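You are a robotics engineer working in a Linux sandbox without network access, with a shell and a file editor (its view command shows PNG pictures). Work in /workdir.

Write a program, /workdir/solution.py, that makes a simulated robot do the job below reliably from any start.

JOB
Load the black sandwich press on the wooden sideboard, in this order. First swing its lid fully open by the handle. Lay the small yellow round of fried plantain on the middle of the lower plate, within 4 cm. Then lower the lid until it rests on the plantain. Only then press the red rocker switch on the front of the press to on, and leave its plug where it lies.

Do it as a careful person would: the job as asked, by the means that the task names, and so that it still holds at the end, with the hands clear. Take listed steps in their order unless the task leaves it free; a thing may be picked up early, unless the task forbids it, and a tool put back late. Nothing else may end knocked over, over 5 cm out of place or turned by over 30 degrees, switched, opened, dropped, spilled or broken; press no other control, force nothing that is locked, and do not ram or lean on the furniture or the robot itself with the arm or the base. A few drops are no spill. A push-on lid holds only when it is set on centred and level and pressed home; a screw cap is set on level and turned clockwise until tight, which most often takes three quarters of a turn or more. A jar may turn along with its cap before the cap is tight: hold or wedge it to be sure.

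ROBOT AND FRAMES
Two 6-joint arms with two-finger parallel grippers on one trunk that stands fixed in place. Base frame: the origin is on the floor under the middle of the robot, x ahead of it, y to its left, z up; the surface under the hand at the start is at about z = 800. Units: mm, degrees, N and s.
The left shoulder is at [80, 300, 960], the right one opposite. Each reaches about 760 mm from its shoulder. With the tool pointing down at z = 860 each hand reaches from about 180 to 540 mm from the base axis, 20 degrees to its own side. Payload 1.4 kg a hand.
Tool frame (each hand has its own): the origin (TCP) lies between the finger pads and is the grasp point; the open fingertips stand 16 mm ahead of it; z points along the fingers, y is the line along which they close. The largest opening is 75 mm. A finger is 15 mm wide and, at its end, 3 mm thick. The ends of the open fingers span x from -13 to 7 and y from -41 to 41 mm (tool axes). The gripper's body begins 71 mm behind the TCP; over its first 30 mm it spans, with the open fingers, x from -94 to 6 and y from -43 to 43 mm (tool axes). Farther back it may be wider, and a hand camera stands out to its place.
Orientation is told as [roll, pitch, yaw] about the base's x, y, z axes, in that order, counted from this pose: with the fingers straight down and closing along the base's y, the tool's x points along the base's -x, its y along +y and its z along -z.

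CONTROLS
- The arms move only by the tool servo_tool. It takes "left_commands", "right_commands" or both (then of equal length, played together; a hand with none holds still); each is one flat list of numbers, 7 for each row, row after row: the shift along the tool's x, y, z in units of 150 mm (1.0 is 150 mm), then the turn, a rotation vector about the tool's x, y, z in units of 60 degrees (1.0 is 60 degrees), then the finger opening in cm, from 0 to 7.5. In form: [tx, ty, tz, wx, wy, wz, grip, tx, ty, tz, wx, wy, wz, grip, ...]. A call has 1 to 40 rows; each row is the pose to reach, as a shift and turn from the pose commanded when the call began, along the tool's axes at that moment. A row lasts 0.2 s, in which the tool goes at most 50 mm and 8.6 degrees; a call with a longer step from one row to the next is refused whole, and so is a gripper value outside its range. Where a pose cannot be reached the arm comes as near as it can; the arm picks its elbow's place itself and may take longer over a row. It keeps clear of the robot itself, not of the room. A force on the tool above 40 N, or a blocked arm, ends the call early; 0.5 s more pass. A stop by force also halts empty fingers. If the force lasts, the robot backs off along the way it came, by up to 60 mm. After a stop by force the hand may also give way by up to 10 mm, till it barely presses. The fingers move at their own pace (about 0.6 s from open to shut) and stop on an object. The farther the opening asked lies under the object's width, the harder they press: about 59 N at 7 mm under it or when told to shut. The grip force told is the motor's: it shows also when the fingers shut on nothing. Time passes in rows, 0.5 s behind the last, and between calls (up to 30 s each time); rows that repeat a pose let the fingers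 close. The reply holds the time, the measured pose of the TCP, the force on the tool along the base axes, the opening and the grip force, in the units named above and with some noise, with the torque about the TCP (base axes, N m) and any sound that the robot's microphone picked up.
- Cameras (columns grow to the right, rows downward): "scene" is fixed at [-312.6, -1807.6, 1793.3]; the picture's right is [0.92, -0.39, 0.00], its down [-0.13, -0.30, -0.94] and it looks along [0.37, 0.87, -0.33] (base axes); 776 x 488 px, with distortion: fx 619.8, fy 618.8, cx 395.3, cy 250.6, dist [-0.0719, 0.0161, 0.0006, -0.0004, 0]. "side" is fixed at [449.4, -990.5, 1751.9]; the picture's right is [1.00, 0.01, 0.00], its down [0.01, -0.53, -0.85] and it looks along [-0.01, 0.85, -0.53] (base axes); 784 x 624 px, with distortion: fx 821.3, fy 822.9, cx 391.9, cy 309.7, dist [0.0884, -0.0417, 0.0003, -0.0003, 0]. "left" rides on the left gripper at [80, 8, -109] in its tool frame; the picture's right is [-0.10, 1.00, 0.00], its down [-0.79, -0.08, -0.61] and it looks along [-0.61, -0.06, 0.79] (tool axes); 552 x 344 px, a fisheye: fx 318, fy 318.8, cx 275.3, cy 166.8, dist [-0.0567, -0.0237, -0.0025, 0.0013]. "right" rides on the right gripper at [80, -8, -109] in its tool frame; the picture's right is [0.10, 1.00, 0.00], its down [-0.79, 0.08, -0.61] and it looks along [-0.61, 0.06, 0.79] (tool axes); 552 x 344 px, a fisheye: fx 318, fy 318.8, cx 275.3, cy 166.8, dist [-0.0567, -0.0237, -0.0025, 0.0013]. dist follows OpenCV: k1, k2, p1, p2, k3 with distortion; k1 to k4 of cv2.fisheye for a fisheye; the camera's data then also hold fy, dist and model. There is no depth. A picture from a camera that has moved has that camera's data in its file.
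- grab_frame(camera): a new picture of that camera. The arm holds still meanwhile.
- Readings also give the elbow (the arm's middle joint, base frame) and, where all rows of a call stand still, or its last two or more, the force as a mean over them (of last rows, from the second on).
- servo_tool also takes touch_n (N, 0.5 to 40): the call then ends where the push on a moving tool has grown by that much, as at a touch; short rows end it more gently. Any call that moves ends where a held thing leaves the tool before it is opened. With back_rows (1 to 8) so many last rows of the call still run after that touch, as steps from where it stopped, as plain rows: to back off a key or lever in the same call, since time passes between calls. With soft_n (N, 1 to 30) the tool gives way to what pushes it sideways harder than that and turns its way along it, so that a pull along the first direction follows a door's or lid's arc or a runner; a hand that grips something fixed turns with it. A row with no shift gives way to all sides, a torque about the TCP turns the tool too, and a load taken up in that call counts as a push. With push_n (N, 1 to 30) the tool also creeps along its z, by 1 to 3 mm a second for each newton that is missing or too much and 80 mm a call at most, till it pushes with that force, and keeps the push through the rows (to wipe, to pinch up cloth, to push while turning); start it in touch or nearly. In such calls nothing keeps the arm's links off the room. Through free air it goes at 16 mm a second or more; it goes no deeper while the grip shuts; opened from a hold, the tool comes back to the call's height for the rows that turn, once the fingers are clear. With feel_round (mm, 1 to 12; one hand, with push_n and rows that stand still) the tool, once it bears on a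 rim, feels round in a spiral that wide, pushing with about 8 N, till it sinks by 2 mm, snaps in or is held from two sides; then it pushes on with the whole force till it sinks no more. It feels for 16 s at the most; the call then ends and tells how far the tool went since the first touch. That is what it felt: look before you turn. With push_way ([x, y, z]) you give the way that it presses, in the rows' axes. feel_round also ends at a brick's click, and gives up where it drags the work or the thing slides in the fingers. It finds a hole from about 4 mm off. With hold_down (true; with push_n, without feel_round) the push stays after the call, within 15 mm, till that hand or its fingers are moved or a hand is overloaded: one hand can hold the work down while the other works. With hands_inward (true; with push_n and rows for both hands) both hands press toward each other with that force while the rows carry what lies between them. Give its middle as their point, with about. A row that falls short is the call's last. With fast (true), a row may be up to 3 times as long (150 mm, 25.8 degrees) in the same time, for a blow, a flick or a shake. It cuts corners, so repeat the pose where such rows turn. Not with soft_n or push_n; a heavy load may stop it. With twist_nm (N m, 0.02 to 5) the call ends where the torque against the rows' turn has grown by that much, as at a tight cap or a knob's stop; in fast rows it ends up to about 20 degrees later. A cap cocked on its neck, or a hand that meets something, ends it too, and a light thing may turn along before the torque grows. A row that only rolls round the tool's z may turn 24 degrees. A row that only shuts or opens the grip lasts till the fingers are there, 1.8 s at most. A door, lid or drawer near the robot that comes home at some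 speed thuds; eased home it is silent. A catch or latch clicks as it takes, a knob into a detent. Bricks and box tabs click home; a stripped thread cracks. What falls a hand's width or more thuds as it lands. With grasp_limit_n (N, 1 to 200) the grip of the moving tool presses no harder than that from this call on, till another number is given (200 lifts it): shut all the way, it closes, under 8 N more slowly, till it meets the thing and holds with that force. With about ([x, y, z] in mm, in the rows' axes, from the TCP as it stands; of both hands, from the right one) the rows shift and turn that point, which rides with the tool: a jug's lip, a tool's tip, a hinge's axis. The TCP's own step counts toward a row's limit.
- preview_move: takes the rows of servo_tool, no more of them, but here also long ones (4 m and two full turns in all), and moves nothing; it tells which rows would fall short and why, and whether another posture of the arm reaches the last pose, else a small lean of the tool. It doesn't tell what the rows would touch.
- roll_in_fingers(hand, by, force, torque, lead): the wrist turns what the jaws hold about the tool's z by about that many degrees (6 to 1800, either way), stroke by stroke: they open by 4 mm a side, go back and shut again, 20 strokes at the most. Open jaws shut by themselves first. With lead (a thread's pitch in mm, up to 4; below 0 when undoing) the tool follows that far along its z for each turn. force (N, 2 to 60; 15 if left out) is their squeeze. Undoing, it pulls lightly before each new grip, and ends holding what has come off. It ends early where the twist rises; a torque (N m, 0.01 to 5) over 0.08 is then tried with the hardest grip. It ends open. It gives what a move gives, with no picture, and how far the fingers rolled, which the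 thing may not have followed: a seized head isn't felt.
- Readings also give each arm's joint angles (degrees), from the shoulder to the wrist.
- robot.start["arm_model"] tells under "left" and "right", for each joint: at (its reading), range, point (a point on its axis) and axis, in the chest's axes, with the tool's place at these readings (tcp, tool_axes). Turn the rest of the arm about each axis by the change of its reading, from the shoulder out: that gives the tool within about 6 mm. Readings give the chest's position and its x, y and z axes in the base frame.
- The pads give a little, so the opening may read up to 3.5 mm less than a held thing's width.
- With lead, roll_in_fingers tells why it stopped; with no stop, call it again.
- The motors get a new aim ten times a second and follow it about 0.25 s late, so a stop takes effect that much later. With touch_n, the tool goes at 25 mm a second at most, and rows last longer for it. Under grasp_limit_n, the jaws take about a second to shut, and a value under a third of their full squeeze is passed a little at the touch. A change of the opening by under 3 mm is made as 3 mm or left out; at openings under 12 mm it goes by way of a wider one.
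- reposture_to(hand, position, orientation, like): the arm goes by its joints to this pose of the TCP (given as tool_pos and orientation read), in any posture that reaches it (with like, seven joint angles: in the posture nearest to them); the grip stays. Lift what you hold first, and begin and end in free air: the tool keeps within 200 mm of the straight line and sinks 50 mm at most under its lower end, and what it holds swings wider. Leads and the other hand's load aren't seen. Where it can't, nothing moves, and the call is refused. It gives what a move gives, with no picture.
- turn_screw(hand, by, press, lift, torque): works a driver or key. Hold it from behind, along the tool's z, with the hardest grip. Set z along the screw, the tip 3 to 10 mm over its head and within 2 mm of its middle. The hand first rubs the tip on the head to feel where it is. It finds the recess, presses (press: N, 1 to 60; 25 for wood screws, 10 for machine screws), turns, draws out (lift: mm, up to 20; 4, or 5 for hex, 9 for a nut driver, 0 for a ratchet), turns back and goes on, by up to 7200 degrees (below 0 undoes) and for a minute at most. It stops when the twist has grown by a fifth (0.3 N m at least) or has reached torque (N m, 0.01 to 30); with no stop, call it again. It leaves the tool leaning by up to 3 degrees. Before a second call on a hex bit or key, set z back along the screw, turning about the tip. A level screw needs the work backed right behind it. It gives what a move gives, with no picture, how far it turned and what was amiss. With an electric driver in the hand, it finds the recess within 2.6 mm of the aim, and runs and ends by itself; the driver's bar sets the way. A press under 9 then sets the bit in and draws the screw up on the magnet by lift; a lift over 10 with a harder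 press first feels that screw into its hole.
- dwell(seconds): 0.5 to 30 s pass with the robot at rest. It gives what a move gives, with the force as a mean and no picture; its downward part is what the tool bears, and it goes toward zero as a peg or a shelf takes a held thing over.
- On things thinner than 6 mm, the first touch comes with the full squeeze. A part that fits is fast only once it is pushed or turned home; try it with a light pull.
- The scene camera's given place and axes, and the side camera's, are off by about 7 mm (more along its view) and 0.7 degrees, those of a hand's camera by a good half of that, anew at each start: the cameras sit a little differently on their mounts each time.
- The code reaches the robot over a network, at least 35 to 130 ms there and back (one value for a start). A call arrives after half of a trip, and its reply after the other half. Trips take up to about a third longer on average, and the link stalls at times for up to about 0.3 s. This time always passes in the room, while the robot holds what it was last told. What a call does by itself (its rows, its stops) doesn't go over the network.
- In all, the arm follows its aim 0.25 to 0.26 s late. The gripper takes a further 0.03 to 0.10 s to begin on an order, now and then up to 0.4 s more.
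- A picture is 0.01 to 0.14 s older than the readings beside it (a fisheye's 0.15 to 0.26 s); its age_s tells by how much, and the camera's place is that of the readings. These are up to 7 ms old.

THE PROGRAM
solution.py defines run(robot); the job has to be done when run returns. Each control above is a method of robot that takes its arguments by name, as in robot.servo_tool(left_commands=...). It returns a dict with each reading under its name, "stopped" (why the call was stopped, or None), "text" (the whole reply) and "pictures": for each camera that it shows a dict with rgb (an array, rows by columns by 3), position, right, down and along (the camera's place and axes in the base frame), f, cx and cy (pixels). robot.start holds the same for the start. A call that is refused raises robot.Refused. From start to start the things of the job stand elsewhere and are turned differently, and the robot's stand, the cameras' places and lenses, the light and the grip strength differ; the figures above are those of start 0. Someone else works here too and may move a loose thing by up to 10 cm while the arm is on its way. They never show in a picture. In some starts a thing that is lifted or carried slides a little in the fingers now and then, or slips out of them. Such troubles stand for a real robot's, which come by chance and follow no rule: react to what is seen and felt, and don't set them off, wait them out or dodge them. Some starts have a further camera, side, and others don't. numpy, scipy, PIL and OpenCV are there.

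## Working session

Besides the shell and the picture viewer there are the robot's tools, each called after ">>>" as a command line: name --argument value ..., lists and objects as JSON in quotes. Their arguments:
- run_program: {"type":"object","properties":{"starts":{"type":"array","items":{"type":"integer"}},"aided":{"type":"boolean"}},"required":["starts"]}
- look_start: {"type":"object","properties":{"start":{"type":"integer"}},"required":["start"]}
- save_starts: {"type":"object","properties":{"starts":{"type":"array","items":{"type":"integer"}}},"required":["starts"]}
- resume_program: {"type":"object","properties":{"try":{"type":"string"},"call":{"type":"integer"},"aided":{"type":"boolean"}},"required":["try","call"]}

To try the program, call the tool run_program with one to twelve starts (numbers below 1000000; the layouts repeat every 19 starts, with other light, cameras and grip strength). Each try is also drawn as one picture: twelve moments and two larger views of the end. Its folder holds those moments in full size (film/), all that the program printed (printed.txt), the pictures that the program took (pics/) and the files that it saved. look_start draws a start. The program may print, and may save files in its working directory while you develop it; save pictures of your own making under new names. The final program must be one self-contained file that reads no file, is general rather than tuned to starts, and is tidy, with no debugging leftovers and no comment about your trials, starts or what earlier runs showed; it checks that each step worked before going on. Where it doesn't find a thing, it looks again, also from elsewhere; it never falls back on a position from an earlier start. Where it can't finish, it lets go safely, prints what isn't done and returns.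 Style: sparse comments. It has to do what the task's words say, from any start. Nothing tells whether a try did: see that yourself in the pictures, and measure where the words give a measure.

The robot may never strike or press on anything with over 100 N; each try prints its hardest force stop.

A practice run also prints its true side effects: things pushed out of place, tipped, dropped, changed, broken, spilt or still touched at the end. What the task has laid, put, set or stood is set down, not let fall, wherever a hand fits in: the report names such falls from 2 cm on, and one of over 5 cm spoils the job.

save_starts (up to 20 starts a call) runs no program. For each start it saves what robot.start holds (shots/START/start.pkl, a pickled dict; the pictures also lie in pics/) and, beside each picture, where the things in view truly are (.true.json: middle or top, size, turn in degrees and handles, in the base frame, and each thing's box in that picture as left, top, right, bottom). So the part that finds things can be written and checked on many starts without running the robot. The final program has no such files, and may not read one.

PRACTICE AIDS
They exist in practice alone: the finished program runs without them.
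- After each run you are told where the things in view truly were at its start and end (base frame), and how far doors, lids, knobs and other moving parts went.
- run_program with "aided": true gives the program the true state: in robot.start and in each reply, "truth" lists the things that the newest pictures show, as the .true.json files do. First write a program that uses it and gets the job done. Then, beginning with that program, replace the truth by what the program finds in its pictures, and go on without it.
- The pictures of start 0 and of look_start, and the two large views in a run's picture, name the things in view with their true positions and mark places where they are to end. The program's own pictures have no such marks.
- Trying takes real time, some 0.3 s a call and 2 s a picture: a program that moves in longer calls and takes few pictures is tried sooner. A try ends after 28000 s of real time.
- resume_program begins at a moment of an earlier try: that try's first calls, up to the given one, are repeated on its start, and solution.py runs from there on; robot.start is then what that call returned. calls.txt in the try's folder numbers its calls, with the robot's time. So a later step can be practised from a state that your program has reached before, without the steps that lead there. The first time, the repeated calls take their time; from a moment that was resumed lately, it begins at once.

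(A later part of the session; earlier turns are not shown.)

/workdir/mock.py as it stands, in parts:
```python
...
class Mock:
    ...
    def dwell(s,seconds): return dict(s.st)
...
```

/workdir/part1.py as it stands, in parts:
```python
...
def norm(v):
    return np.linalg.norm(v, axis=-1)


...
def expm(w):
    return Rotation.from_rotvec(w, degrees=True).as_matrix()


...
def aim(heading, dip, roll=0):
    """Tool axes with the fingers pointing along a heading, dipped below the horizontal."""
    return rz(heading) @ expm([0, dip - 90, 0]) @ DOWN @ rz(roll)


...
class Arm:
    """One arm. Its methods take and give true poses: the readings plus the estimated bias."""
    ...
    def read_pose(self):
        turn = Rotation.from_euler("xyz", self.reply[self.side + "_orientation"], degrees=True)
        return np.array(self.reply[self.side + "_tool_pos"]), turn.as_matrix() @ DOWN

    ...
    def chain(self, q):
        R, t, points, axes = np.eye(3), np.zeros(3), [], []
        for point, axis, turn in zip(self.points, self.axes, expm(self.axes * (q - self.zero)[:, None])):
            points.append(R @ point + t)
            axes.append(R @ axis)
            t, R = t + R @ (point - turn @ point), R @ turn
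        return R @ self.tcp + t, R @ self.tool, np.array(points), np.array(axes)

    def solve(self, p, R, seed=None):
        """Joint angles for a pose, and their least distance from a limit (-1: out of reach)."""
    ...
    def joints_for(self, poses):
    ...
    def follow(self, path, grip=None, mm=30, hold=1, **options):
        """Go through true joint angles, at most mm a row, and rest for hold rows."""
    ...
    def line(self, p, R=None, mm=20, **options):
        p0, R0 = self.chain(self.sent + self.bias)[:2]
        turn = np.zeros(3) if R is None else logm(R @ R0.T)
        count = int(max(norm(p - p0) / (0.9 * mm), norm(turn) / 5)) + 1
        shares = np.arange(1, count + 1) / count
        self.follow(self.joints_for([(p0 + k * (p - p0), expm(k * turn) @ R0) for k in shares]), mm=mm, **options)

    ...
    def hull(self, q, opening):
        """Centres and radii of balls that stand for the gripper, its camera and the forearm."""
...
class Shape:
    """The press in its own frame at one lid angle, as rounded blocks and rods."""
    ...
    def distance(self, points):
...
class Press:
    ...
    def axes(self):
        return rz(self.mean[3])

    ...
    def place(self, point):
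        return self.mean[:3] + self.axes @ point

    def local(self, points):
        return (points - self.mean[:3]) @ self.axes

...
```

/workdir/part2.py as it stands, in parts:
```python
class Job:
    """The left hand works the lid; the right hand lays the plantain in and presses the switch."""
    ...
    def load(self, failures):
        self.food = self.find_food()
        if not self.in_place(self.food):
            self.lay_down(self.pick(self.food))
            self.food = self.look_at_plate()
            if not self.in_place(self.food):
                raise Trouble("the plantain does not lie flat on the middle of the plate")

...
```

View /tmp/b.png

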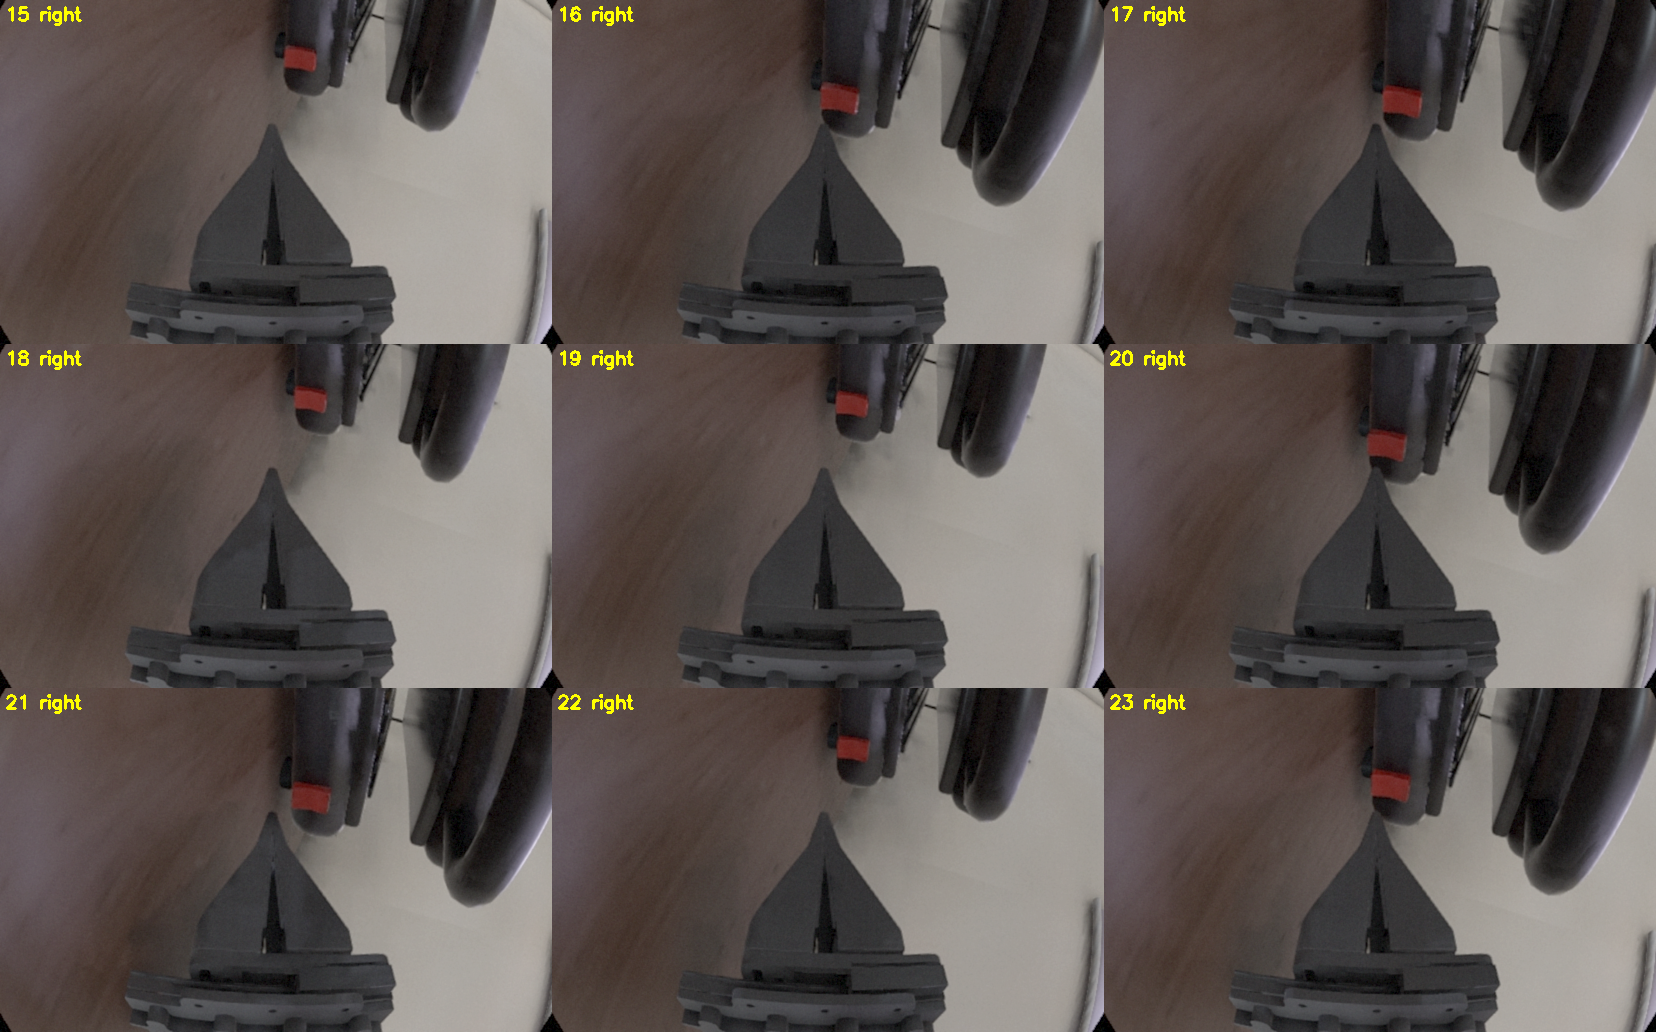

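```bash
cd /workdir && export OMP_NUM_THREADS=1 && cat > steps.py <<'E'
import sys,pickle,numpy as np,types
S=types.ModuleType('S'); exec(open('part1.py').read()+open('part2.py').read(),S.__dict__)
np.set_printoptions(precision=1,suppress=True,linewidth=220)
L=pickle.load(open(sys.argv[1]+'/log.pkl','rb')); t0,t1=float(sys.argv[2]),float(sys.argv[3])
class M: start=L[0][2]
A={h:S.Arm(M,h) for h in('left','right')}
for kind,k,x in L:
    if kind=='servo':
        h='left' if 'left_commands' in k else 'right'; c=np.array(k[h+'_commands']).reshape(-1,7); a=A[h]; p0,R0=a.chain(a.sent)[:2]
        for r in c[::3].tolist()+[c[-1]]:
            r=np.array(r); p=p0+R0@r[:3]*150; a.sent=a.solve(p,R0@S.expm(r[3:6]*60))[0]
        a.reply=x; a.read=a.solve(*a.read_pose(),a.sent)[0]
        if t0<=x['t']<=t1: print(x['t'],h[0],len(c),'sent',a.sent,'lag',(a.sent-a.read),'qr-qs',np.array(x[h+'_joint angles'])[[0,1,3,4,5,6]]-a.read,'cmd',p,'d',a.read_pose()[0]-p,'F',np.array(x[h+'_contact_force']),x.get('heard') or '',(x['stopped'] or '')[:20])
        if x['stopped'] or S.norm(a.read_pose()[0]-p)>70: a.sent=a.read
E
python3 steps.py runs/011_start7 128 151 | sed 's/qr-qs[^]]*]//'; echo;  python3 steps.py runs/011_start7 205 216 | sed 's/qr-qs[^]]*]//'; echo; python3 steps.py runs/010_start8 134 151| sed 's/qr-qs[^]]*]//'
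```

```text
130.0 r 8 sent [ 3.7 74.9 45.8 10.7 31.  50.6] lag [ 0.2  0.7 -0.2 -0.5  0.5  0.3]  cmd [ 644.  -101.8  847.3] d [-0.8 -1.4  5.7] F [-7.6 -0.9  1.5]  
133.4 r 8 sent [ 8.1 79.3 39.5  8.4 34.  56. ] lag [ 0.2  0.7 -0.3  0.1  0.1  0.2]  cmd [648.7 -56.6 840.7] d [ 1.2 -1.7  6. ] F [ 1.9 -0.2 -0.7]  
136.0 r 4 sent [ 9.4 82.5 35.   9.3 35.3 57.7] lag [ 0.2  0.9 -0.5  0.4  0.3  0.4]  cmd [650.7 -43.  831.5] d [ 1.5 -2.2  7.9] F [-9.2 -1.2  1.2]  
136.9 r 2 sent [ 9.5 82.8 34.7  9.5 35.3 57.8] lag [ 0.3  1.1 -0.9  0.8  0.4  0.4]  cmd [650.3 -42.3 830.1] d [ 1.4 -2.5  7.7] F [-9.1 -1.2  1.4]  
138.1 r 3 sent [10.1 84.2 32.1 10.5 35.9 58.5] lag [ 0.3  0.1  0.4 -0.4  0.6  0.5]  cmd [650.9 -35.2 828.9] d [ 0.5 -2.6  3.2] F [-6.9 -1.8  0.3]  
139.5 r 4 sent [10.1 82.6 33.1  9.4 36.  58.6] lag [ 0.3 -1.3  2.4 -1.7  0.4  0.4]  cmd [654.  -34.7 842. ] d [ 1.  -2.8 -2.3] F [ 0.8 -0.7  0.6]  
140.6 r 3 sent [10.1 81.8 33.6  9.  35.2 57.9] lag [ 0.3 -1.2  0.5 -0.8 -0.5 -0.2]  cmd [652.9 -34.1 848.9] d [ -0.2  -3.4 -12.1] F [ 4.3  0.6 -1.9]  
142.0 r 4 sent [10.5 84.4 30.9 10.5 36.1 58.8] lag [ 0.5  0.4  0.5 -0.4  0.2  0.6]  cmd [652.4 -31.2 833.6] d [ 3.2 -4.9  6.9] F [-11.7  -3.    2.5]  
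143.0 r 2 sent [10.9 85.1 29.5 10.3 36.3 59.3] lag [ 0.9 -0.4  1.  -1.   0.1  0.3]  cmd [653.1 -26.  834.9] d [ 4.  -9.7  0.1] F [-11.4  -4.3   2. ]  
144.1 r 3 sent [11.5 85.2 29.5 10.1 36.2 59.4] lag [ 0.2 -1.   0.4 -0.7 -0.1  0. ]  cmd [650.3 -19.9 835.2] d [-1.2 -2.8 -9.9] F [ 1.1 -1.1 -1.6]  
145.2 r 1 sent [10.9 85.1 29.5 10.3 36.3 59.3] lag [-0.  -1.6  2.4 -3.  -0.7  0.5]  cmd [653.1 -26.  834.9] d [-1.3 -0.8 -9. ] F [ 2.5  0.6 -2.3]  
147.2 r 7 sent [ 7.6 79.  40.2  8.5 33.8 55.7] lag [-0.1 -1.   1.2 -1.2 -0.5 -0.2]  cmd [648.8 -61.4 840.7] d [ 0.2  0.4 -6.1] F [12.3  1.3 -2.7]  
149.3 r 7 sent [-0.2 69.  48.8 18.8 28.3 45.1] lag [-0.1 -1.5  1.2  0.  -0.2 -0.7]  cmd [ 635.4 -140.9  881. ] d [ 1.7  1.1 -8.2] F [ 5.5  0.4 -1.8]  

208.0 r 8 sent [ 8.2 81.  36.2 10.3 33.9 55.8] lag [ 0.2  0.2  0.9 -0.4  0.3  0.4]  cmd [650.8 -55.  840.2] d [ 2.4 -2.1  6.4] F [-10.2  -0.9   1.9]  
210.7 r 4 sent [ 9.5 84.4 30.7 11.8 35.1 57.7] lag [ 0.2  0.2  1.3 -0.9  0.3  0.7]  cmd [652.9 -41.4 833.3] d [ 2.5 -1.8  8.9] F [-14.5  -2.1   3.4]  
211.7 r 2 sent [ 9.5 84.4 31.7 10.9 35.1 57.9] lag [ 0.2 -1.2 -0.1  0.1  0.2 -0.3]  cmd [652.1 -41.7 829.9] d [ -2.8  -2.1 -13. ] F [13.6  1.1 -3.4]  
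212.9 r 3 sent [10.1 86.  27.3 12.8 35.6 57.6] lag [ 0.2 -0.3  1.1 -0.5  0.6 -0.2]  cmd [654.7 -35.1 834.1] d [ 0.5 -0.9  3.7] F [-12.   -2.8   2.5]  
213.8 r 2 sent [10.4 87.2 25.3 13.6 36.2 58.6] lag [ 0.2  0.   0.5 -0.3  0.4  0.1]  cmd [655.8 -31.6 832.9] d [ 0.7 -2.   3.5] F [-1.5 -2.1  0.7]  
215.1 r 2 sent [10.8 88.3 23.  14.5 36.3 58.9] lag [ 0.4 -0.6 -2.5 -0.1  0.8  0.3]  cmd [655.6 -27.6 833.2] d [ -7.8  -4.6 -20.1] F [10.7  1.6 -3.3]  stopped in row 2 (ri

136.6 r 8 sent [ 8.8 72.5 50.2 17.2 33.7 50.2] lag [ 0.2  0.7 -0.2 -0.8  0.2  0.5]  cmd [606.7 -55.9 833.3] d [-0.8 -1.6  5. ] F [-7.5 -1.2  2. ]  
139.3 r 4 sent [10.2 74.7 48.  15.5 34.6 52.3] lag [ 0.1  0.6  0.2 -0.3  0.2  0.1]  cmd [609.4 -42.1 825.4] d [ 1.9 -0.9  7.6] F [ 0.5 -0.4  1.1]  
140.3 r 2 sent [10.2 74.7 48.5 16.5 34.  51.6] lag [ 0.1  0.7 -0.1  0.1 -0.4 -0.3]  cmd [604.5 -42.7 822.8] d [ 2.7 -1.1  5.8] F [-0.2  0.1  0.7]  
141.6 r 3 sent [10.8 75.5 46.6 15.9 35.  52.9] lag [ 0.3  0.3  0.6 -0.7  0.6  0.6]  cmd [609.5 -35.6 824.3] d [ 1.4 -2.3  6.6] F [-5.4 -1.1  1.5]  
142.8 r 3 sent [11.  74.2 47.4 15.5 35.4 53.3] lag [ 0.2 -0.7  0.3  0.   0.6  0.1]  cmd [610.4 -34.1 832.4] d [-0.8 -2.  -4.7] F [ 0.7  0.7 -2.1]  
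143.9 r 2 sent [10.9 74.  46.6 16.4 35.3 52.4] lag [ 0.2 -1.  -0.3  0.   0.3 -0.2]  cmd [611.8 -34.7 837.2] d [ -3.   -1.8 -11. ] F [ 1.4  0.1 -2.5]  
145.1 r 3 sent [11.2 75.7 45.7 15.9 35.3 53.4] lag [ 0.4  0.4  0.2 -0.6  0.2  0.6]  cmd [611.  -31.4 827.3] d [ 1.8 -3.9  4.7] F [-5.9 -2.6  1.2]  
146.2 r 2 sent [11.8 76.  45.2 15.6 35.5 54.1] lag [ 0.9  0.8 -0.3 -0.9  0.1  0.6]  cmd [610.7 -25.8 827.4] d [ 2.6 -9.1  4.5] F [-3.7 -3.3  1.9]  
147.4 r 3 sent [12.3 76.1 45.1 15.3 35.3 54.2] lag [ 1.4  0.8 -0.3 -1.4 -0.2  0.6]  cmd [608.5 -20.4 827.9] d [  5.1 -14.4   3.6] F [-3.2 -4.9  1.9]  
148.6 r 3 sent [12.8 76.1 45.1 15.  35.2 54.3] lag [ 1.7  0.1 -0.2 -1.1 -0.4  0.6]  cmd [606.2 -15.  828.4] d [  6.3 -17.5  -2.6] F [-4.1 -4.9  1.3] click 
149.7 r 2 sent [11.8 76.  45.2 15.6 35.5 54.1] lag [ 0.7  0.   0.2 -1.2 -0.4  0.6]  cmd [610.7 -25.8 827.4] d [ 2.1 -7.6 -1.7] F [-6.7 -3.   0.6]  
```

```bash
cd /workdir && export OMP_NUM_THREADS=1 && python3 - <<'E'
s=open('steps.py').read()
a=s.index("        if t0<=x['t']"); b=s.index("        if x['stopped']")
s=s[:a]+"""        pp,RR,P,AX=a.chain(a.read); tau=np.cross(AX,pp-P)@np.array(x[h+'_contact_force'])+1000*AX@np.array(x[h+'_torque']); imp=-np.degrees(tau/S.JOINT_STIFFNESS)
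        qr=np.array(x[h+'_joint angles'])[[0,1,3,4,5,6]]
        if t0<=x['t']<=t1: print(x['t'],h[0],len(c),'sent',a.sent,'lag',(a.sent-a.read),'lagq',a.sent-qr,'tau/K',imp,'d',a.read_pose()[0]-p,x.get('heard') or '',(x['stopped'] or '')[:20])
"""+s[b:]
open('steps.py','w').write(s)
E
python3 steps.py runs/011_start7 128 151; echo;  python3 steps.py runs/011_start7 205 216; echo; python3 steps.py runs/011_start7 0 90 | grep ' r '; python3 - <<'E'
import pickle,numpy as np
np.set_printoptions(precision=1,suppress=True)
m=pickle.load(open('/workdir/shots/0/start.pkl','rb'))['arm_model']['right']; print(np.array(m['point']),m['tcp'],m['range'])
E
```

```text
130.0 r 8 sent [ 3.7 74.9 45.8 10.7 31.  50.6] lag [ 0.2  0.7 -0.2 -0.5  0.5  0.3] lagq [ 0.2  0.6 -0.3 -0.4  0.4  0.2] tau/K [-0.8  0.  -0.7 -4.2  6.5 -0.2] d [-0.8 -1.4  5.7]  
133.4 r 8 sent [ 8.1 79.3 39.5  8.4 34.  56. ] lag [ 0.2  0.7 -0.3  0.1  0.1  0.2] lagq [ 0.2  0.7 -0.2  0.   0.1  0.2] tau/K [ 0.4 -0.2  0.   0.5 -1.7 -0. ] d [ 1.2 -1.7  6. ]  
136.0 r 4 sent [ 9.4 82.5 35.   9.3 35.3 57.7] lag [ 0.2  0.9 -0.5  0.4  0.3  0.4] lagq [ 0.3  0.8 -0.3  0.3  0.4  0.4] tau/K [-1.2 -0.2 -0.7 -4.   7.7  0.6] d [ 1.5 -2.2  7.9]  
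136.9 r 2 sent [ 9.5 82.8 34.7  9.5 35.3 57.8] lag [ 0.3  1.1 -0.9  0.8  0.4  0.4] lagq [ 0.3  0.9 -0.5  0.5  0.4  0.4] tau/K [-1.2 -0.1 -0.6 -4.   7.8  0.5] d [ 1.4 -2.5  7.7]  
138.1 r 3 sent [10.1 84.2 32.1 10.5 35.9 58.5] lag [ 0.3  0.1  0.4 -0.4  0.6  0.5] lagq [ 0.3 -0.2  1.  -0.8  0.6  0.6] tau/K [-0.6 -0.5 -0.7 -3.5  5.5  0.6] d [ 0.5 -2.6  3.2]  
139.5 r 4 sent [10.1 82.6 33.1  9.4 36.  58.6] lag [ 0.3 -1.3  2.4 -1.7  0.4  0.4] lagq [ 0.3 -1.3  2.3 -1.5  0.3  0.3] tau/K [ 0.5  0.3  0.2  0.7 -0.5 -0.2] d [ 1.  -2.8 -2.3]  
140.6 r 3 sent [10.1 81.8 33.6  9.  35.2 57.9] lag [ 0.3 -1.2  0.5 -0.8 -0.5 -0.2] lagq [ 0.2 -1.2  0.5 -0.7 -0.5 -0.3] tau/K [ 0.6 -0.5 -0.   1.  -4.1 -0.3] d [ -0.2  -3.4 -12.1]  
142.0 r 4 sent [10.5 84.4 30.9 10.5 36.1 58.8] lag [ 0.5  0.4  0.5 -0.4  0.2  0.6] lagq [ 0.5  0.2  0.8 -0.5  0.2  0.5] tau/K [-0.9  0.1 -0.6 -5.   9.8  0.3] d [ 3.2 -4.9  6.9]  
143.0 r 2 sent [10.9 85.1 29.5 10.3 36.3 59.3] lag [ 0.9 -0.4  1.  -1.   0.1  0.3] lagq [ 0.9 -0.6  1.3 -1.2  0.1  0.3] tau/K [-0.3 -0.1 -0.7 -5.4  8.9  0.6] d [ 4.  -9.7  0.1]  
144.1 r 3 sent [11.5 85.2 29.5 10.1 36.2 59.4] lag [ 0.2 -1.   0.4 -0.7 -0.1  0. ] lagq [ 0.2 -1.1  0.6 -0.9 -0.1  0. ] tau/K [ 0.7 -0.6 -0.3 -0.4 -1.9  0.4] d [-1.2 -2.8 -9.9]  
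145.2 r 1 sent [10.9 85.1 29.5 10.3 36.3 59.3] lag [-0.  -1.6  2.4 -3.  -0.7  0.5] lagq [-0.1 -1.8  2.7 -3.2 -0.6  0.4] tau/K [ 0.2 -0.8 -0.4 -0.3 -3.  -0.1] d [-1.3 -0.8 -9. ]  
147.2 r 7 sent [ 7.6 79.  40.2  8.5 33.8 55.7] lag [-0.1 -1.   1.2 -1.2 -0.5 -0.2] lagq [-0.1 -1.1  1.4 -1.2 -0.5 -0.2] tau/K [  1.6  -0.1   0.8   5.4 -10.5  -0.5] d [ 0.2  0.4 -6.1]  
149.3 r 7 sent [-0.2 69.  48.8 18.8 28.3 45.1] lag [-0.1 -1.5  1.2  0.  -0.2 -0.7] lagq [-0.1 -1.6  1.3 -0.1 -0.2 -0.6] tau/K [ 0.5 -0.4  0.3  3.  -4.9  0.4] d [ 1.7  1.1 -8.2]  

208.0 r 8 sent [ 8.2 81.  36.2 10.3 33.9 55.8] lag [ 0.2  0.2  0.9 -0.4  0.3  0.4] lagq [ 0.2  0.2  0.9 -0.4  0.2  0.4] tau/K [-1.4  0.1 -0.6 -4.4  9.   0.3] d [ 2.4 -2.1  6.4]  
210.7 r 4 sent [ 9.5 84.4 30.7 11.8 35.1 57.7] lag [ 0.2  0.2  1.3 -0.9  0.3  0.7] lagq [ 0.2  0.2  1.4 -0.9  0.2  0.7] tau/K [-1.8  0.3 -0.6 -5.8 12.8  0.5] d [ 2.5 -1.8  8.9]  
211.7 r 2 sent [ 9.5 84.4 31.7 10.9 35.1 57.9] lag [ 0.2 -1.2 -0.1  0.1  0.2 -0.3] lagq [ 0.2 -1.4  0.4 -0.2  0.3 -0.3] tau/K [  2.   -0.2   0.7   5.6 -12.4   0. ] d [ -2.8  -2.1 -13. ]  
212.9 r 3 sent [10.1 86.  27.3 12.8 35.6 57.6] lag [ 0.2 -0.3  1.1 -0.5  0.6 -0.2] lagq [ 0.2 -0.6  1.6 -0.8  0.5 -0.3] tau/K [-1.1  0.1 -0.6 -5.3 10.7 -0. ] d [ 0.5 -0.9  3.7]  
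213.8 r 2 sent [10.4 87.2 25.3 13.6 36.2 58.6] lag [ 0.2  0.   0.5 -0.3  0.4  0.1] lagq [ 0.2 -0.3  1.2 -0.7  0.5  0.2] tau/K [ 0.6  0.2  0.  -0.3  1.1  0.4] d [ 0.7 -2.   3.5]  
215.1 r 2 sent [10.8 88.3 23.  14.5 36.3 58.9] lag [ 0.4 -0.6 -2.5 -0.1  0.8  0.3] lagq [ 0.4 -0.5 -2.7  0.1  0.8  0.2] tau/K [ 1.4 -0.4  0.3  4.1 -9.4 -0.4] d [ -7.8  -4.6 -20.1]  stopped in row 2 (ri

2.2 r 8 sent [ 0.  11.8 86.  72.2 90.   0. ] lag [-0.1 -0.7 -0.2  0.  -0.1 -0. ] lagq [-0.2 -0.7 -0.3  0.1 -0.1 -0.1] tau/K [ 0.2 -0.3 -0.3 -0.  -0.9  0.1] d [-0.2  0.5 -4.6]  
7.8 r 14 sent [-13.3   6.5  88.1  72.3  56.2 -67.3] lag [-0.4 -0.8  0.4 -0.1 -0.3 -0.6] lagq [-0.4 -0.8  0.4 -0.1 -0.3 -0.6] tau/K [ 0.2  0.3  0.7  3.6 -0.3  0.6] d [ 1.4  1.  -2.9]  
47.9 r 3 sent [-13.6   5.9  88.8  71.   54.3 -70.1] lag [-0.2 -0.5  0.3 -0.2 -0.4 -0.6] lagq [-0.2 -0.5  0.3 -0.2 -0.4 -0.6] tau/K [0.1 0.2 0.9 5.8 0.4 0.8] d [ 0.4  0.1 -1.9]  
53.8 r 16 sent [31.6 31.6 68.1 47.4 85.2 -5.6] lag [ 0.1  0.2  0.4 -0.6  0.3  0.2] lagq [ 0.1  0.2  0.3 -0.5  0.3  0.3] tau/K [ 0.1 -0.8 -1.5 -9.1 -0.3  0.1] d [-0.8 -0.5  2.9]  
58.1 r 11 sent [ 11.5   2.1 101.3  55.2  89.6   2.3] lag [-0.1 -0.5  0.6 -0.   0.2  0.3] lagq [-0.2 -0.6  0.5  0.1  0.3  0.4] tau/K [-0.   0.3  1.5  9.5  0.5  0.2] d [2.2 1.7 0.2]  
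60.2 r 7 sent [13.7 23.5 94.1 41.1 89.5  2. ] lag [ 0.4  0.3 -0.5 -0.   0.2  0. ] lagq [ 0.5  0.4 -0.5  0.1  0.2  0.1] tau/K [ 0.  -0.4 -1.2 -7.2 -0.1 -0.2] d [-1.6 -2.8 -0.1]  
62.3 r 7 sent [ 12.9   7.5 131.   -3.8  89.1   0.9] lag [-0.2 -1.   1.  -0.9 -0.4 -0.2] lagq [-0.2 -1.   1.  -0.9 -0.4 -0.2] tau/K [-0.3 -0.1  0.8  3.8  1.1 -0.6] d [ 1.   0.7 -3.2]  
64.8 r 9 sent [ 12.7  17.3 128.8 -11.6  88.9   0.7] lag [-0.3  0.6 -0.1 -1.2 -0.5 -0.3] lagq [-0.2  0.5 -0.1 -1.1 -0.5 -0.3] tau/K [-0.1  0.2 -0.4 -2.2  0.  -0.3] d [-3.6 -0.   0.7]  
66.2 r 4 sent [ 12.4  21.2 128.4 -15.4  88.5   0.3] lag [-0.3  0.5 -0.3 -0.7 -0.7 -0.3] lagq [-0.4  0.4 -0.2 -0.7 -0.7 -0.3] tau/K [-0.3 -0.2 -0.9 -4.   0.7 -0.3] d [-3.4 -0.1  0. ]  
69.2 r 1 sent [ 12.4  21.2 128.4 -15.4  88.5   0.3] lag [-0.   0.4  0.  -0.4  0.  -0.2] lagq [-0.1  0.3 -0.  -0.4 -0.  -0.2] tau/K [ 0.4  0.2 -0.2 -1.  -1.3  0.3] d [-0.5  0.3  1.8]  
71.0 r 6 sent [ 12.7  15.4 126.6  -7.5  88.9   0.7] lag [ 0.2 -0.9 -0.1 -0.1  0.5  0.2] lagq [ 0.2 -1.  -0.1 -0.1  0.4  0.2] tau/K [-0.2 -0.9 -0.8 -2.6  0.4 -0.1] d [-2.6 -0.9 -7.2]  
74.6 r 12 sent [28.3 35.3 97.1  3.2 89.1  0.9] lag [ 0.2  0.5 -0.5  0.3 -0.2 -0.2] lagq [ 0.2  0.5 -0.5  0.2 -0.2 -0.1] tau/K [ 0.1  0.6  0.3  0.2 -0.5 -0.4] d [ 0.4 -2.4  2.2]  
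76.3 r 6 sent [28.3 29.9 90.3 15.5 89.1  0.9] lag [ 0.3 -0.9 -0.7  0.4 -0.2 -0. ] lagq [ 0.3 -0.9 -0.7  0.5 -0.2 -0. ] tau/K [ 0.  -1.2 -0.9 -2.7 -0.2 -0.1] d [ -1.1  -3.9 -11.8]  
80.1 r 16 sent [39.6 61.8 38.2 28.7 89.2  0.9] lag [ 0.2  0.5 -0.5  0.4 -0.1 -0.4] lagq [ 0.2  0.5 -0.4  0.5 -0.  -0.4] tau/K [ 0.4  0.4  0.6  4.6 -0.6 -0.2] d [ 1.5 -1.4  3.3]  
83.0 r 4 sent [39.7 61.  42.9 24.7 89.1  1.5] lag [ 0.2 -0.7  0.2 -0.8 -0.2  0. ] lagq [ 0.3 -0.7  0.2 -0.7 -0.2  0.1] tau/K [-0.2  0.3  1.   7.6  0.1  0.1] d [-0.  -4.1 -8.2]  
84.0 r 2 sent [39.9 60.5 45.2 21.8 88.8  1.5] lag [ 0.3 -0.8  0.5 -0.6 -0.3  0. ] lagq [ 0.4 -0.8  0.4 -0.5 -0.4 -0. ] tau/K [ 0.2  0.3  1.3 10.1 -0.7  0.2] d [ 2.3 -4.4 -7.5]  
84.9 r 2 sent [40.  60.3 45.5 22.8 88.8  1.5] lag [ 0.3 -0.8  0.4  0.4 -0.5  0.1] lagq [ 0.3 -0.8  0.4  0.6 -0.4  0.1] tau/K [ 0.3  0.3  1.1  8.7 -0.7  0.1] d [ 4.7 -2.7 -4.6]  
86.1 r 2 sent [40.  60.3 45.5 22.8 88.8  1.5] lag [ 0.2 -0.4 -0.5  0.6 -0.3 -0. ] lagq [ 0.3 -0.5 -0.4  0.7 -0.3 -0. ] tau/K [-0.1  0.1  0.5  3.8  0.  -0. ] d [ 2.2 -3.  -6.9]  
87.3 r 2 sent [40.  60.3 45.5 22.8 88.8  1.5] lag [ 0.3 -0.4  0.2 -0.3  0.   0. ] lagq [ 0.3 -0.4  0.2 -0.2  0.  -0. ] tau/K [ 0.2 -0.4 -0.7 -4.8 -0.5  0.3] d [ 1.7 -2.9 -3.2]  
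89.4 r 8 sent [39.7 54.  41.4 33.5 88.8  1.5] lag [ 0.1 -0.8 -0.5  0.5  0.  -0. ] lagq [ 0.1 -1.  -0.2  0.3 -0.  -0. ] tau/K [  0.1  -1.6  -2.1 -13.   -0.1   0.2] d [  1.   -0.6 -11.1]  
[[  60.  -300.   -40.9]
 [  80.  -300.     0. ]
 [  80.  -300.     0. ]
 [ 199.2 -300.1  235.6]
 [ 441.2 -300.4  164.4]
 [ 480.8 -300.4   90.5]
 [ 441.4 -300.1   55.1]] [397.6, -299.2, -76.0] [[-148.0, 173.0], [-88.0, 118.0], [0.0, 0.0], [2.0, 175.0], [-88.0, 88.0], [2.0, 178.0], [-118.0, 118.0]]
```

```bash
cd /workdir && export OMP_NUM_THREADS=1 && cat > t21.py <<'E'
import sys,pickle,numpy as np,types,itertools
S=types.ModuleType('S'); exec(open('part1.py').read()+open('part2.py').read(),S.__dict__)
np.set_printoptions(precision=0,suppress=True,linewidth=200)
class M: start=pickle.load(open('shots/0/start.pkl','rb'))
J=S.Job(M); P=J.press; a=J.right; P.lid=5.0; sh=S.Shape(5.0)
for piv in [(597,301)]:
    P.mean[:4]=[*piv,871,-10]
    for roll in (-120,-90,-60,-30,0,30,45,60,75,90,105):
      res=[]
      for turn,dip in itertools.product((10,20,25,30,35,40,45,50,55),(10,15,20,25,30,35,40,45,50)):
        R=P.axes@S.aim(90-turn,dip,roll); p=P.place(S.ROCKER_ON_SIDE)-R@S.TIP
        q,room=a.solve(p,R,np.array([25,70,50,10,60,np.clip(roll,-100,100)*0.7]))
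        if room<3: continue
        pts,rad=a.hull(q,0); far=S.norm(pts-P.place(S.ROCKER_ON_SIDE))>30
        g1=(sh.distance(P.local(pts))-rad)[far].min(); g2=(pts[:,2]-800-rad)[far].min()
        res.append((round(q[2]),turn,dip,round(g1),round(g2),round(q[4]),round(room)))
      for need in (6,12):
        ok=sorted([r for r in res if min(r[3:5])>=need],reverse=True); print(roll,need,ok[:4])
E
python3 t21.py
```

```text
-120 6 []
-120 12 []
-90 6 [(80, 20, 20, 7, 8, 56, 14), (73, 10, 20, 10, 8, 44, 6)]
-90 12 []
-60 6 []
-60 12 []
-30 6 []
-30 12 []
0 6 []
0 12 []
30 6 []
30 12 []
45 6 []
45 12 []
60 6 []
60 12 []
75 6 [(77, 45, 20, 8, 8, 78, 48), (73, 40, 20, 11, 8, 72, 50), (69, 35, 20, 12, 8, 66, 50), (63, 30, 20, 13, 8, 60, 48)]
75 12 []
90 6 [(81, 50, 20, 8, 8, 84, 30), (78, 45, 20, 9, 8, 77, 33), (74, 40, 20, 10, 8, 71, 35), (70, 35, 20, 12, 8, 66, 38)]
90 12 []
105 6 []
105 12 []
```

```bash
cd /workdir && cat > e6.py <<'E'

np.set_printoptions(precision=2, suppress=True, linewidth=200)
def run(robot):
    a = Arm(robot, "right")
    a.line(np.array([385., -300, 1000]), aim(0, 80))
    def jr(x): return np.array(x["right_joint angles"])[[1, 3, 4]]
    for el in (28, 45, 70):
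        q = np.array([2, 72 - 0.62 * (el - 28), el, 22 - 0.3 * (el - 28), 40, 57.])
        p, R = a.chain(q)[:2]
        print('elbow', el, p)
        a.follow([a.joints_for([(p + [-10, -40, 20], R)])[0]], grip=0)
        a.line(p, R, mm=10, hold=2)
        def show(tag, x=None):
            x = x or a.reply
            print(' ', tag, 'lag', a.sent[1:4] - jr(x), 'dz', round(x['right_tool_pos'][2] - a.chain(a.sent)[0][2], 1), 'z', x['right_tool_pos'][2])
        show('arrive')
        for i in range(3): show('dwell', robot.dwell(seconds=0.6))
        for i in range(4): a.follow([], hold=1); show('same')
        for i in range(7): a.line(p + [0, 0, -1.5 * (i + 1)], R, hold=1); show('down')
        for i in range(9): a.line(p + [0, 0, -10.5 + 2.5 * (i + 1)], R, hold=1); show('up')
    print('\n' * 1500)
E
cat part1.py e6.py > solution.py; export OMP_NUM_THREADS=1; python3 - <<'E'
import sys,pickle,numpy as np,types
S=types.ModuleType('S'); exec(open('/workdir/part1.py').read(),S.__dict__)
class M: start=pickle.load(open('/workdir/shots/15/start.pkl','rb'))
a=S.Arm(M,'right')
for el in (28,45,70):
    q = np.array([2, 72 - 0.62 * (el - 28), el, 22 - 0.3 * (el - 28), 40, 57.]); P,r=a.hull(q,0); print(a.chain(q)[0].round(),P.min(0).round(),P.max(0).round())
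E
```

```text
[ 694. -127.  957.] [ 331. -306.  938.] [ 749. -111. 1086.]
[ 673. -127.  970.] [ 312. -307.  953.] [ 729. -112. 1100.]
[ 621. -129.  982.] [ 270. -308.  967.] [ 679. -113. 1144.]
```

>>> run_program --starts '[15]' --aided true

```text
start 15: the program ran to its end; ended at 83 s after 76 calls; force stops 0; side effects: none; picture: runs/012_start15/film.png
truly, at the start (base frame, mm): sandwich press plate middle [572.0, 163.0, 893.0], turned to -0.0 degrees (shut 0.0, open 100.0); fried plantain round middle [535.0, -167.0, 811.0], turned 1.0 degrees; sandwich press switch middle [661.0, 31.0, 828.0], turned to -7.0 degrees (shut -7.0, open 7.0); sandwich press plug middle [479.0, 370.0, 821.0], turned -90.0 degrees; sandwich press cord middle [503.0, 344.0, 837.0]; lantern switch middle [536.0, 480.0, 835.0], turned to -0.0 degrees (shut 0.0, open 44.0); sandwich press middle [576.0, 185.0, 834.0], turned -10.0 degrees; coin middle [444.0, -604.0, 811.0], turned 129.0 degrees; lantern bail middle [554.0, 480.0, 978.0], turned to 0.1 degrees (shut -80.0, open 80.0); trinket dish middle [460.0, -620.0, 812.0], turned 90.0 degrees; door key middle [460.0, -620.0, 812.0], turned 120.0 degrees; radio volume knob middle [596.0, -568.0, 856.0], turned to 0.0 degrees (shut 0.0, open 270.0); radio middle [652.0, -521.0, 896.0], turned -95.0 degrees; coin middle [482.0, -620.0, 809.0], turned 170.0 degrees; storm lantern middle [600.0, 480.0, 897.0], turned -90.0 degrees; coin middle [448.0, -640.0, 809.0], turned 90.0 degrees
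truly, at the end (base frame, mm): sandwich press plate middle [572.0, 163.0, 893.0], turned to -0.0 degrees (shut 0.0, open 100.0); fried plantain round middle [535.0, -167.0, 811.0], turned 1.0 degrees; sandwich press switch middle [661.0, 31.0, 828.0], turned to -7.0 degrees (shut -7.0, open 7.0); sandwich press plug middle [479.0, 370.0, 821.0], turned -90.0 degrees; sandwich press cord middle [503.0, 344.0, 837.0]; lantern switch middle [536.0, 480.0, 835.0], turned to -0.0 degrees (shut 0.0, open 44.0); sandwich press middle [576.0, 185.0, 834.0], turned -10.0 degrees; lantern bail middle [554.0, 480.0, 978.0], turned to 0.1 degrees (shut -80.0, open 80.0); storm lantern middle [600.0, 480.0, 897.0], turned -90.0 degrees; top sideboard drawer middle [514.0, 0.0, 630.0], slid to 0.0 (shut 0.0, open 308.0); radio middle [652.0, -521.0, 896.0], turned -95.0 degrees; storm lantern cord middle [742.0, 385.0, 845.0]
truly, parts that move: sandwich press plate turns from 0 (shut) to 100 (open) degrees: -0 at the start, -0 to -0 on the way, -0 at the end; sandwich press switch turns from -7 (shut) to 7 (open) degrees: -7 at the start, -7 to -7 on the way, -7 at the end; lantern switch turns from 0 (shut) to 44 (open) degrees: -0 at the start, -0 to -0 on the way, -0 at the end; lantern bail turns from -80 (shut) to 80 (open) degrees: 0.1 at the start, 0.1 to 0.1 on the way, 0.1 at the end; radio volume knob turns from 0 (shut) to 270 (open) degrees: 0 at the start, 0 to 0 on the way, 0 at the end; top sideboard drawer slides from 0 (shut) to 308 (open) mm: 0 at the start, 0 to 0 on the way, 0 at the end
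well lag [ 0.86 -0.1  -0.1 ] dz 8.1 z 990.5
  dwell lag [ 0.86 -0.1  -0.1 ] dz 8.0 z 990.4
  same lag [ 0.86 -0.1  -0.1 ] dz 7.9 z 990.3
  same lag [ 0.86 -0.1  -0.1 ] dz 7.8 z 990.2
  same lag [ 0.86 -0.1  -0.1 ] dz 7.7 z 990.1
  same lag [ 0.86 -0.1  -0.1 ] dz 7.7 z 990.1
  down lag [ 0.84  0.   -0.28] dz 8.7 z 989.6
  down lag [ 0.73 -0.   -0.17] dz 7.3 z 986.7
  down lag [ 0.82 -0.11 -0.15] dz 7.2 z 985.1
  down lag [ 0.8   0.09 -0.23] dz 8.6 z 985.0
  down lag [ 0.89  0.08 -0.11] dz 9.2 z 984.1
  down lag [ 0.99 -0.44  0.11] dz 7.6 z 981.0
  down lag [ 0.98 -0.25 -0.07] dz 8.6 z 980.5
  up lag [ 0.82 -0.55  0.39] dz 6.1 z 980.5
  up lag [ 0.67 -0.77  0.86] dz 3.7 z 980.6
  up lag [ 0.53 -1.09  1.13] dz 0.9 z 980.3
  up lag [ 0.38 -0.93  0.9 ] dz -0.1 z 981.8
  up lag [ 0.25 -0.86  0.78] dz -0.7 z 983.7
  up lag [ 0.12 -0.91  0.75] dz -2.3 z 984.6
  up lag [-0.01 -0.77  0.84] dz -3.0 z 986.4
  up lag [-0.13 -1.03  0.92] dz -5.1 z 986.8
  up lag [-0.25 -1.4   1.11] dz -7.8 z 986.6
```

```bash
cd /workdir && grep -v '^$' runs/012_start15/printed.txt
```

```text
elbow 28 [ 693.91 -126.72  956.99]
  arrive lag [ 0.49  0.52 -1.11] dz 7.1 z 964.1
  dwell lag [ 0.49  0.62 -1.11] dz 7.0 z 964.0
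  dwell lag [ 0.49  0.62 -1.11] dz 7.0 z 964.0
  dwell lag [ 0.49  0.62 -1.11] dz 7.0 z 964.0
  same lag [ 0.49  0.62 -1.11] dz 7.0 z 964.0
  same lag [ 0.49  0.62 -1.11] dz 7.0 z 964.0
  same lag [ 0.49  0.62 -1.11] dz 7.0 z 964.0
  same lag [ 0.49  0.62 -1.11] dz 7.0 z 964.0
  down lag [ 0.53  0.77 -0.8 ] dz 9.1 z 964.6
  down lag [ 0.46  0.85 -0.81] dz 9.4 z 963.4
  down lag [ 0.5   0.81 -0.81] dz 8.9 z 961.4
  down lag [-0.65  2.65 -1.6 ] dz 7.5 z 958.5
  down lag [-0.39  1.67 -1.08] dz 4.1 z 953.6
  down lag [-0.42  1.98 -1.46] dz 5.5 z 953.5
  down lag [-0.34  0.87 -0.72] dz 0.4 z 946.9
  up lag [-0.31  0.34 -0.13] dz -1.8 z 947.2
  up lag [-0.34  0.04  0.11] dz -3.0 z 948.5
  up lag [-0.35 -0.11  0.16] dz -3.6 z 950.4
  up lag [-0.33  0.28 -0.05] dz -2.1 z 954.4
  up lag [-0.28  0.5   0.08] dz 0.9 z 959.9
  up lag [-0.18  0.04  0.24] dz -1.5 z 960.0
  up lag [-0.03 -0.93  0.66] dz -4.1 z 959.9
  up lag [-0.02 -0.23  0.35] dz -0.6 z 965.9
  up lag [-0.02 -0.01  0.02] dz 0.0 z 969.0
elbow 45 [ 672.59 -127.47  970.37]
  arrive lag [ 1.36 -1.8   0.3 ] dz 3.8 z 974.2
  dwell lag [ 1.36 -1.8   0.3 ] dz 3.8 z 974.2
  dwell lag [ 1.36 -1.8   0.3 ] dz 3.9 z 974.3
  dwell lag [ 1.36 -1.8   0.3 ] dz 3.9 z 974.3
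  same lag [ 1.36 -1.8   0.3 ] dz 3.9 z 974.3
  same lag [ 1.36 -1.7   0.3 ] dz 3.9 z 974.3
  same lag [ 1.36 -1.7   0.3 ] dz 3.9 z 974.3
  same lag [ 1.36 -1.7   0.3 ] dz 3.9 z 974.3
  down lag [ 1.19 -1.42  0.09] dz 4.6 z 973.5
  down lag [ 1.03 -1.15 -0.02] dz 4.5 z 971.9
  down lag [ 1.06 -0.88 -0.03] dz 6.6 z 972.5
  down lag [ 1.1  -0.61 -0.03] dz 8.6 z 973.0
  down lag [ 1.25 -0.45  0.07] dz 10.2 z 973.1
  down lag [ 0.89 -0.2  -0.23] dz 8.0 z 969.4
  down lag [ 0.94 -0.05 -0.13] dz 9.7 z 969.6
  up lag [ 0.85 -0.45  0.35] dz 7.2 z 969.6
  up lag [ 0.78 -0.88  0.76] dz 4.6 z 969.5
  up lag [ 0.72 -1.23  0.87] dz 1.6 z 969.0
  up lag [ 0.66 -1.59  1.08] dz -0.2 z 969.7
  up lag [ 0.61 -1.66  1.21] dz -1.8 z 970.6
  up lag [ 0.48 -1.06  0.94] dz 0.5 z 975.4
  up lag [ 0.45 -1.17  0.98] dz -0.1 z 977.3
  up lag [ 0.43 -1.41  1.13] dz -1.0 z 978.9
  up lag [ 0.42 -1.26  0.99] dz -1.9 z 980.5
elbow 70 [ 621.36 -129.26  982.4 ]
  arrive lag [ 0.86 -0.1  -0.1 ] dz 8.4 z 990.8
  dwell lag [ 0.86 -0.1  -0.1 ] dz 8.2 z 990.6
  dwell lag [ 0.86 -0.1  -0.1 ] dz 8.1 z 990.5
  dwell lag [ 0.86 -0.1  -0.1 ] dz 8.0 z 990.4
  same lag [ 0.86 -0.1  -0.1 ] dz 7.9 z 990.3
  same lag [ 0.86 -0.1  -0.1 ] dz 7.8 z 990.2
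  same lag [ 0.86 -0.1  -0.1 ] dz 7.7 z 990.1
  same lag [ 0.86 -0.1  -0.1 ] dz 7.7 z 990.1
  down lag [ 0.84  0.   -0.28] dz 8.7 z 989.6
  down lag [ 0.73 -0.   -0.17] dz 7.3 z 986.7
  down lag [ 0.82 -0.11 -0.15] dz 7.2 z 985.1
  down lag [ 0.8   0.09 -0.23] dz 8.6 z 985.0
  down lag [ 0.89  0.08 -0.11] dz 9.2 z 984.1
  down lag [ 0.99 -0.44  0.11] dz 7.6 z 981.0
  down lag [ 0.98 -0.25 -0.07] dz 8.6 z 980.5
  up lag [ 0.82 -0.55  0.39] dz 6.1 z 980.5
  up lag [ 0.67 -0.77  0.86] dz 3.7 z 980.6
  up lag [ 0.53 -1.09  1.13] dz 0.9 z 980.3
  up lag [ 0.38 -0.93  0.9 ] dz -0.1 z 981.8
  up lag [ 0.25 -0.86  0.78] dz -0.7 z 983.7
  up lag [ 0.12 -0.91  0.75] dz -2.3 z 984.6
  up lag [-0.01 -0.77  0.84] dz -3.0 z 986.4
  up lag [-0.13 -1.03  0.92] dz -5.1 z 986.8
  up lag [-0.25 -1.4   1.11] dz -7.8 z 986.6
```

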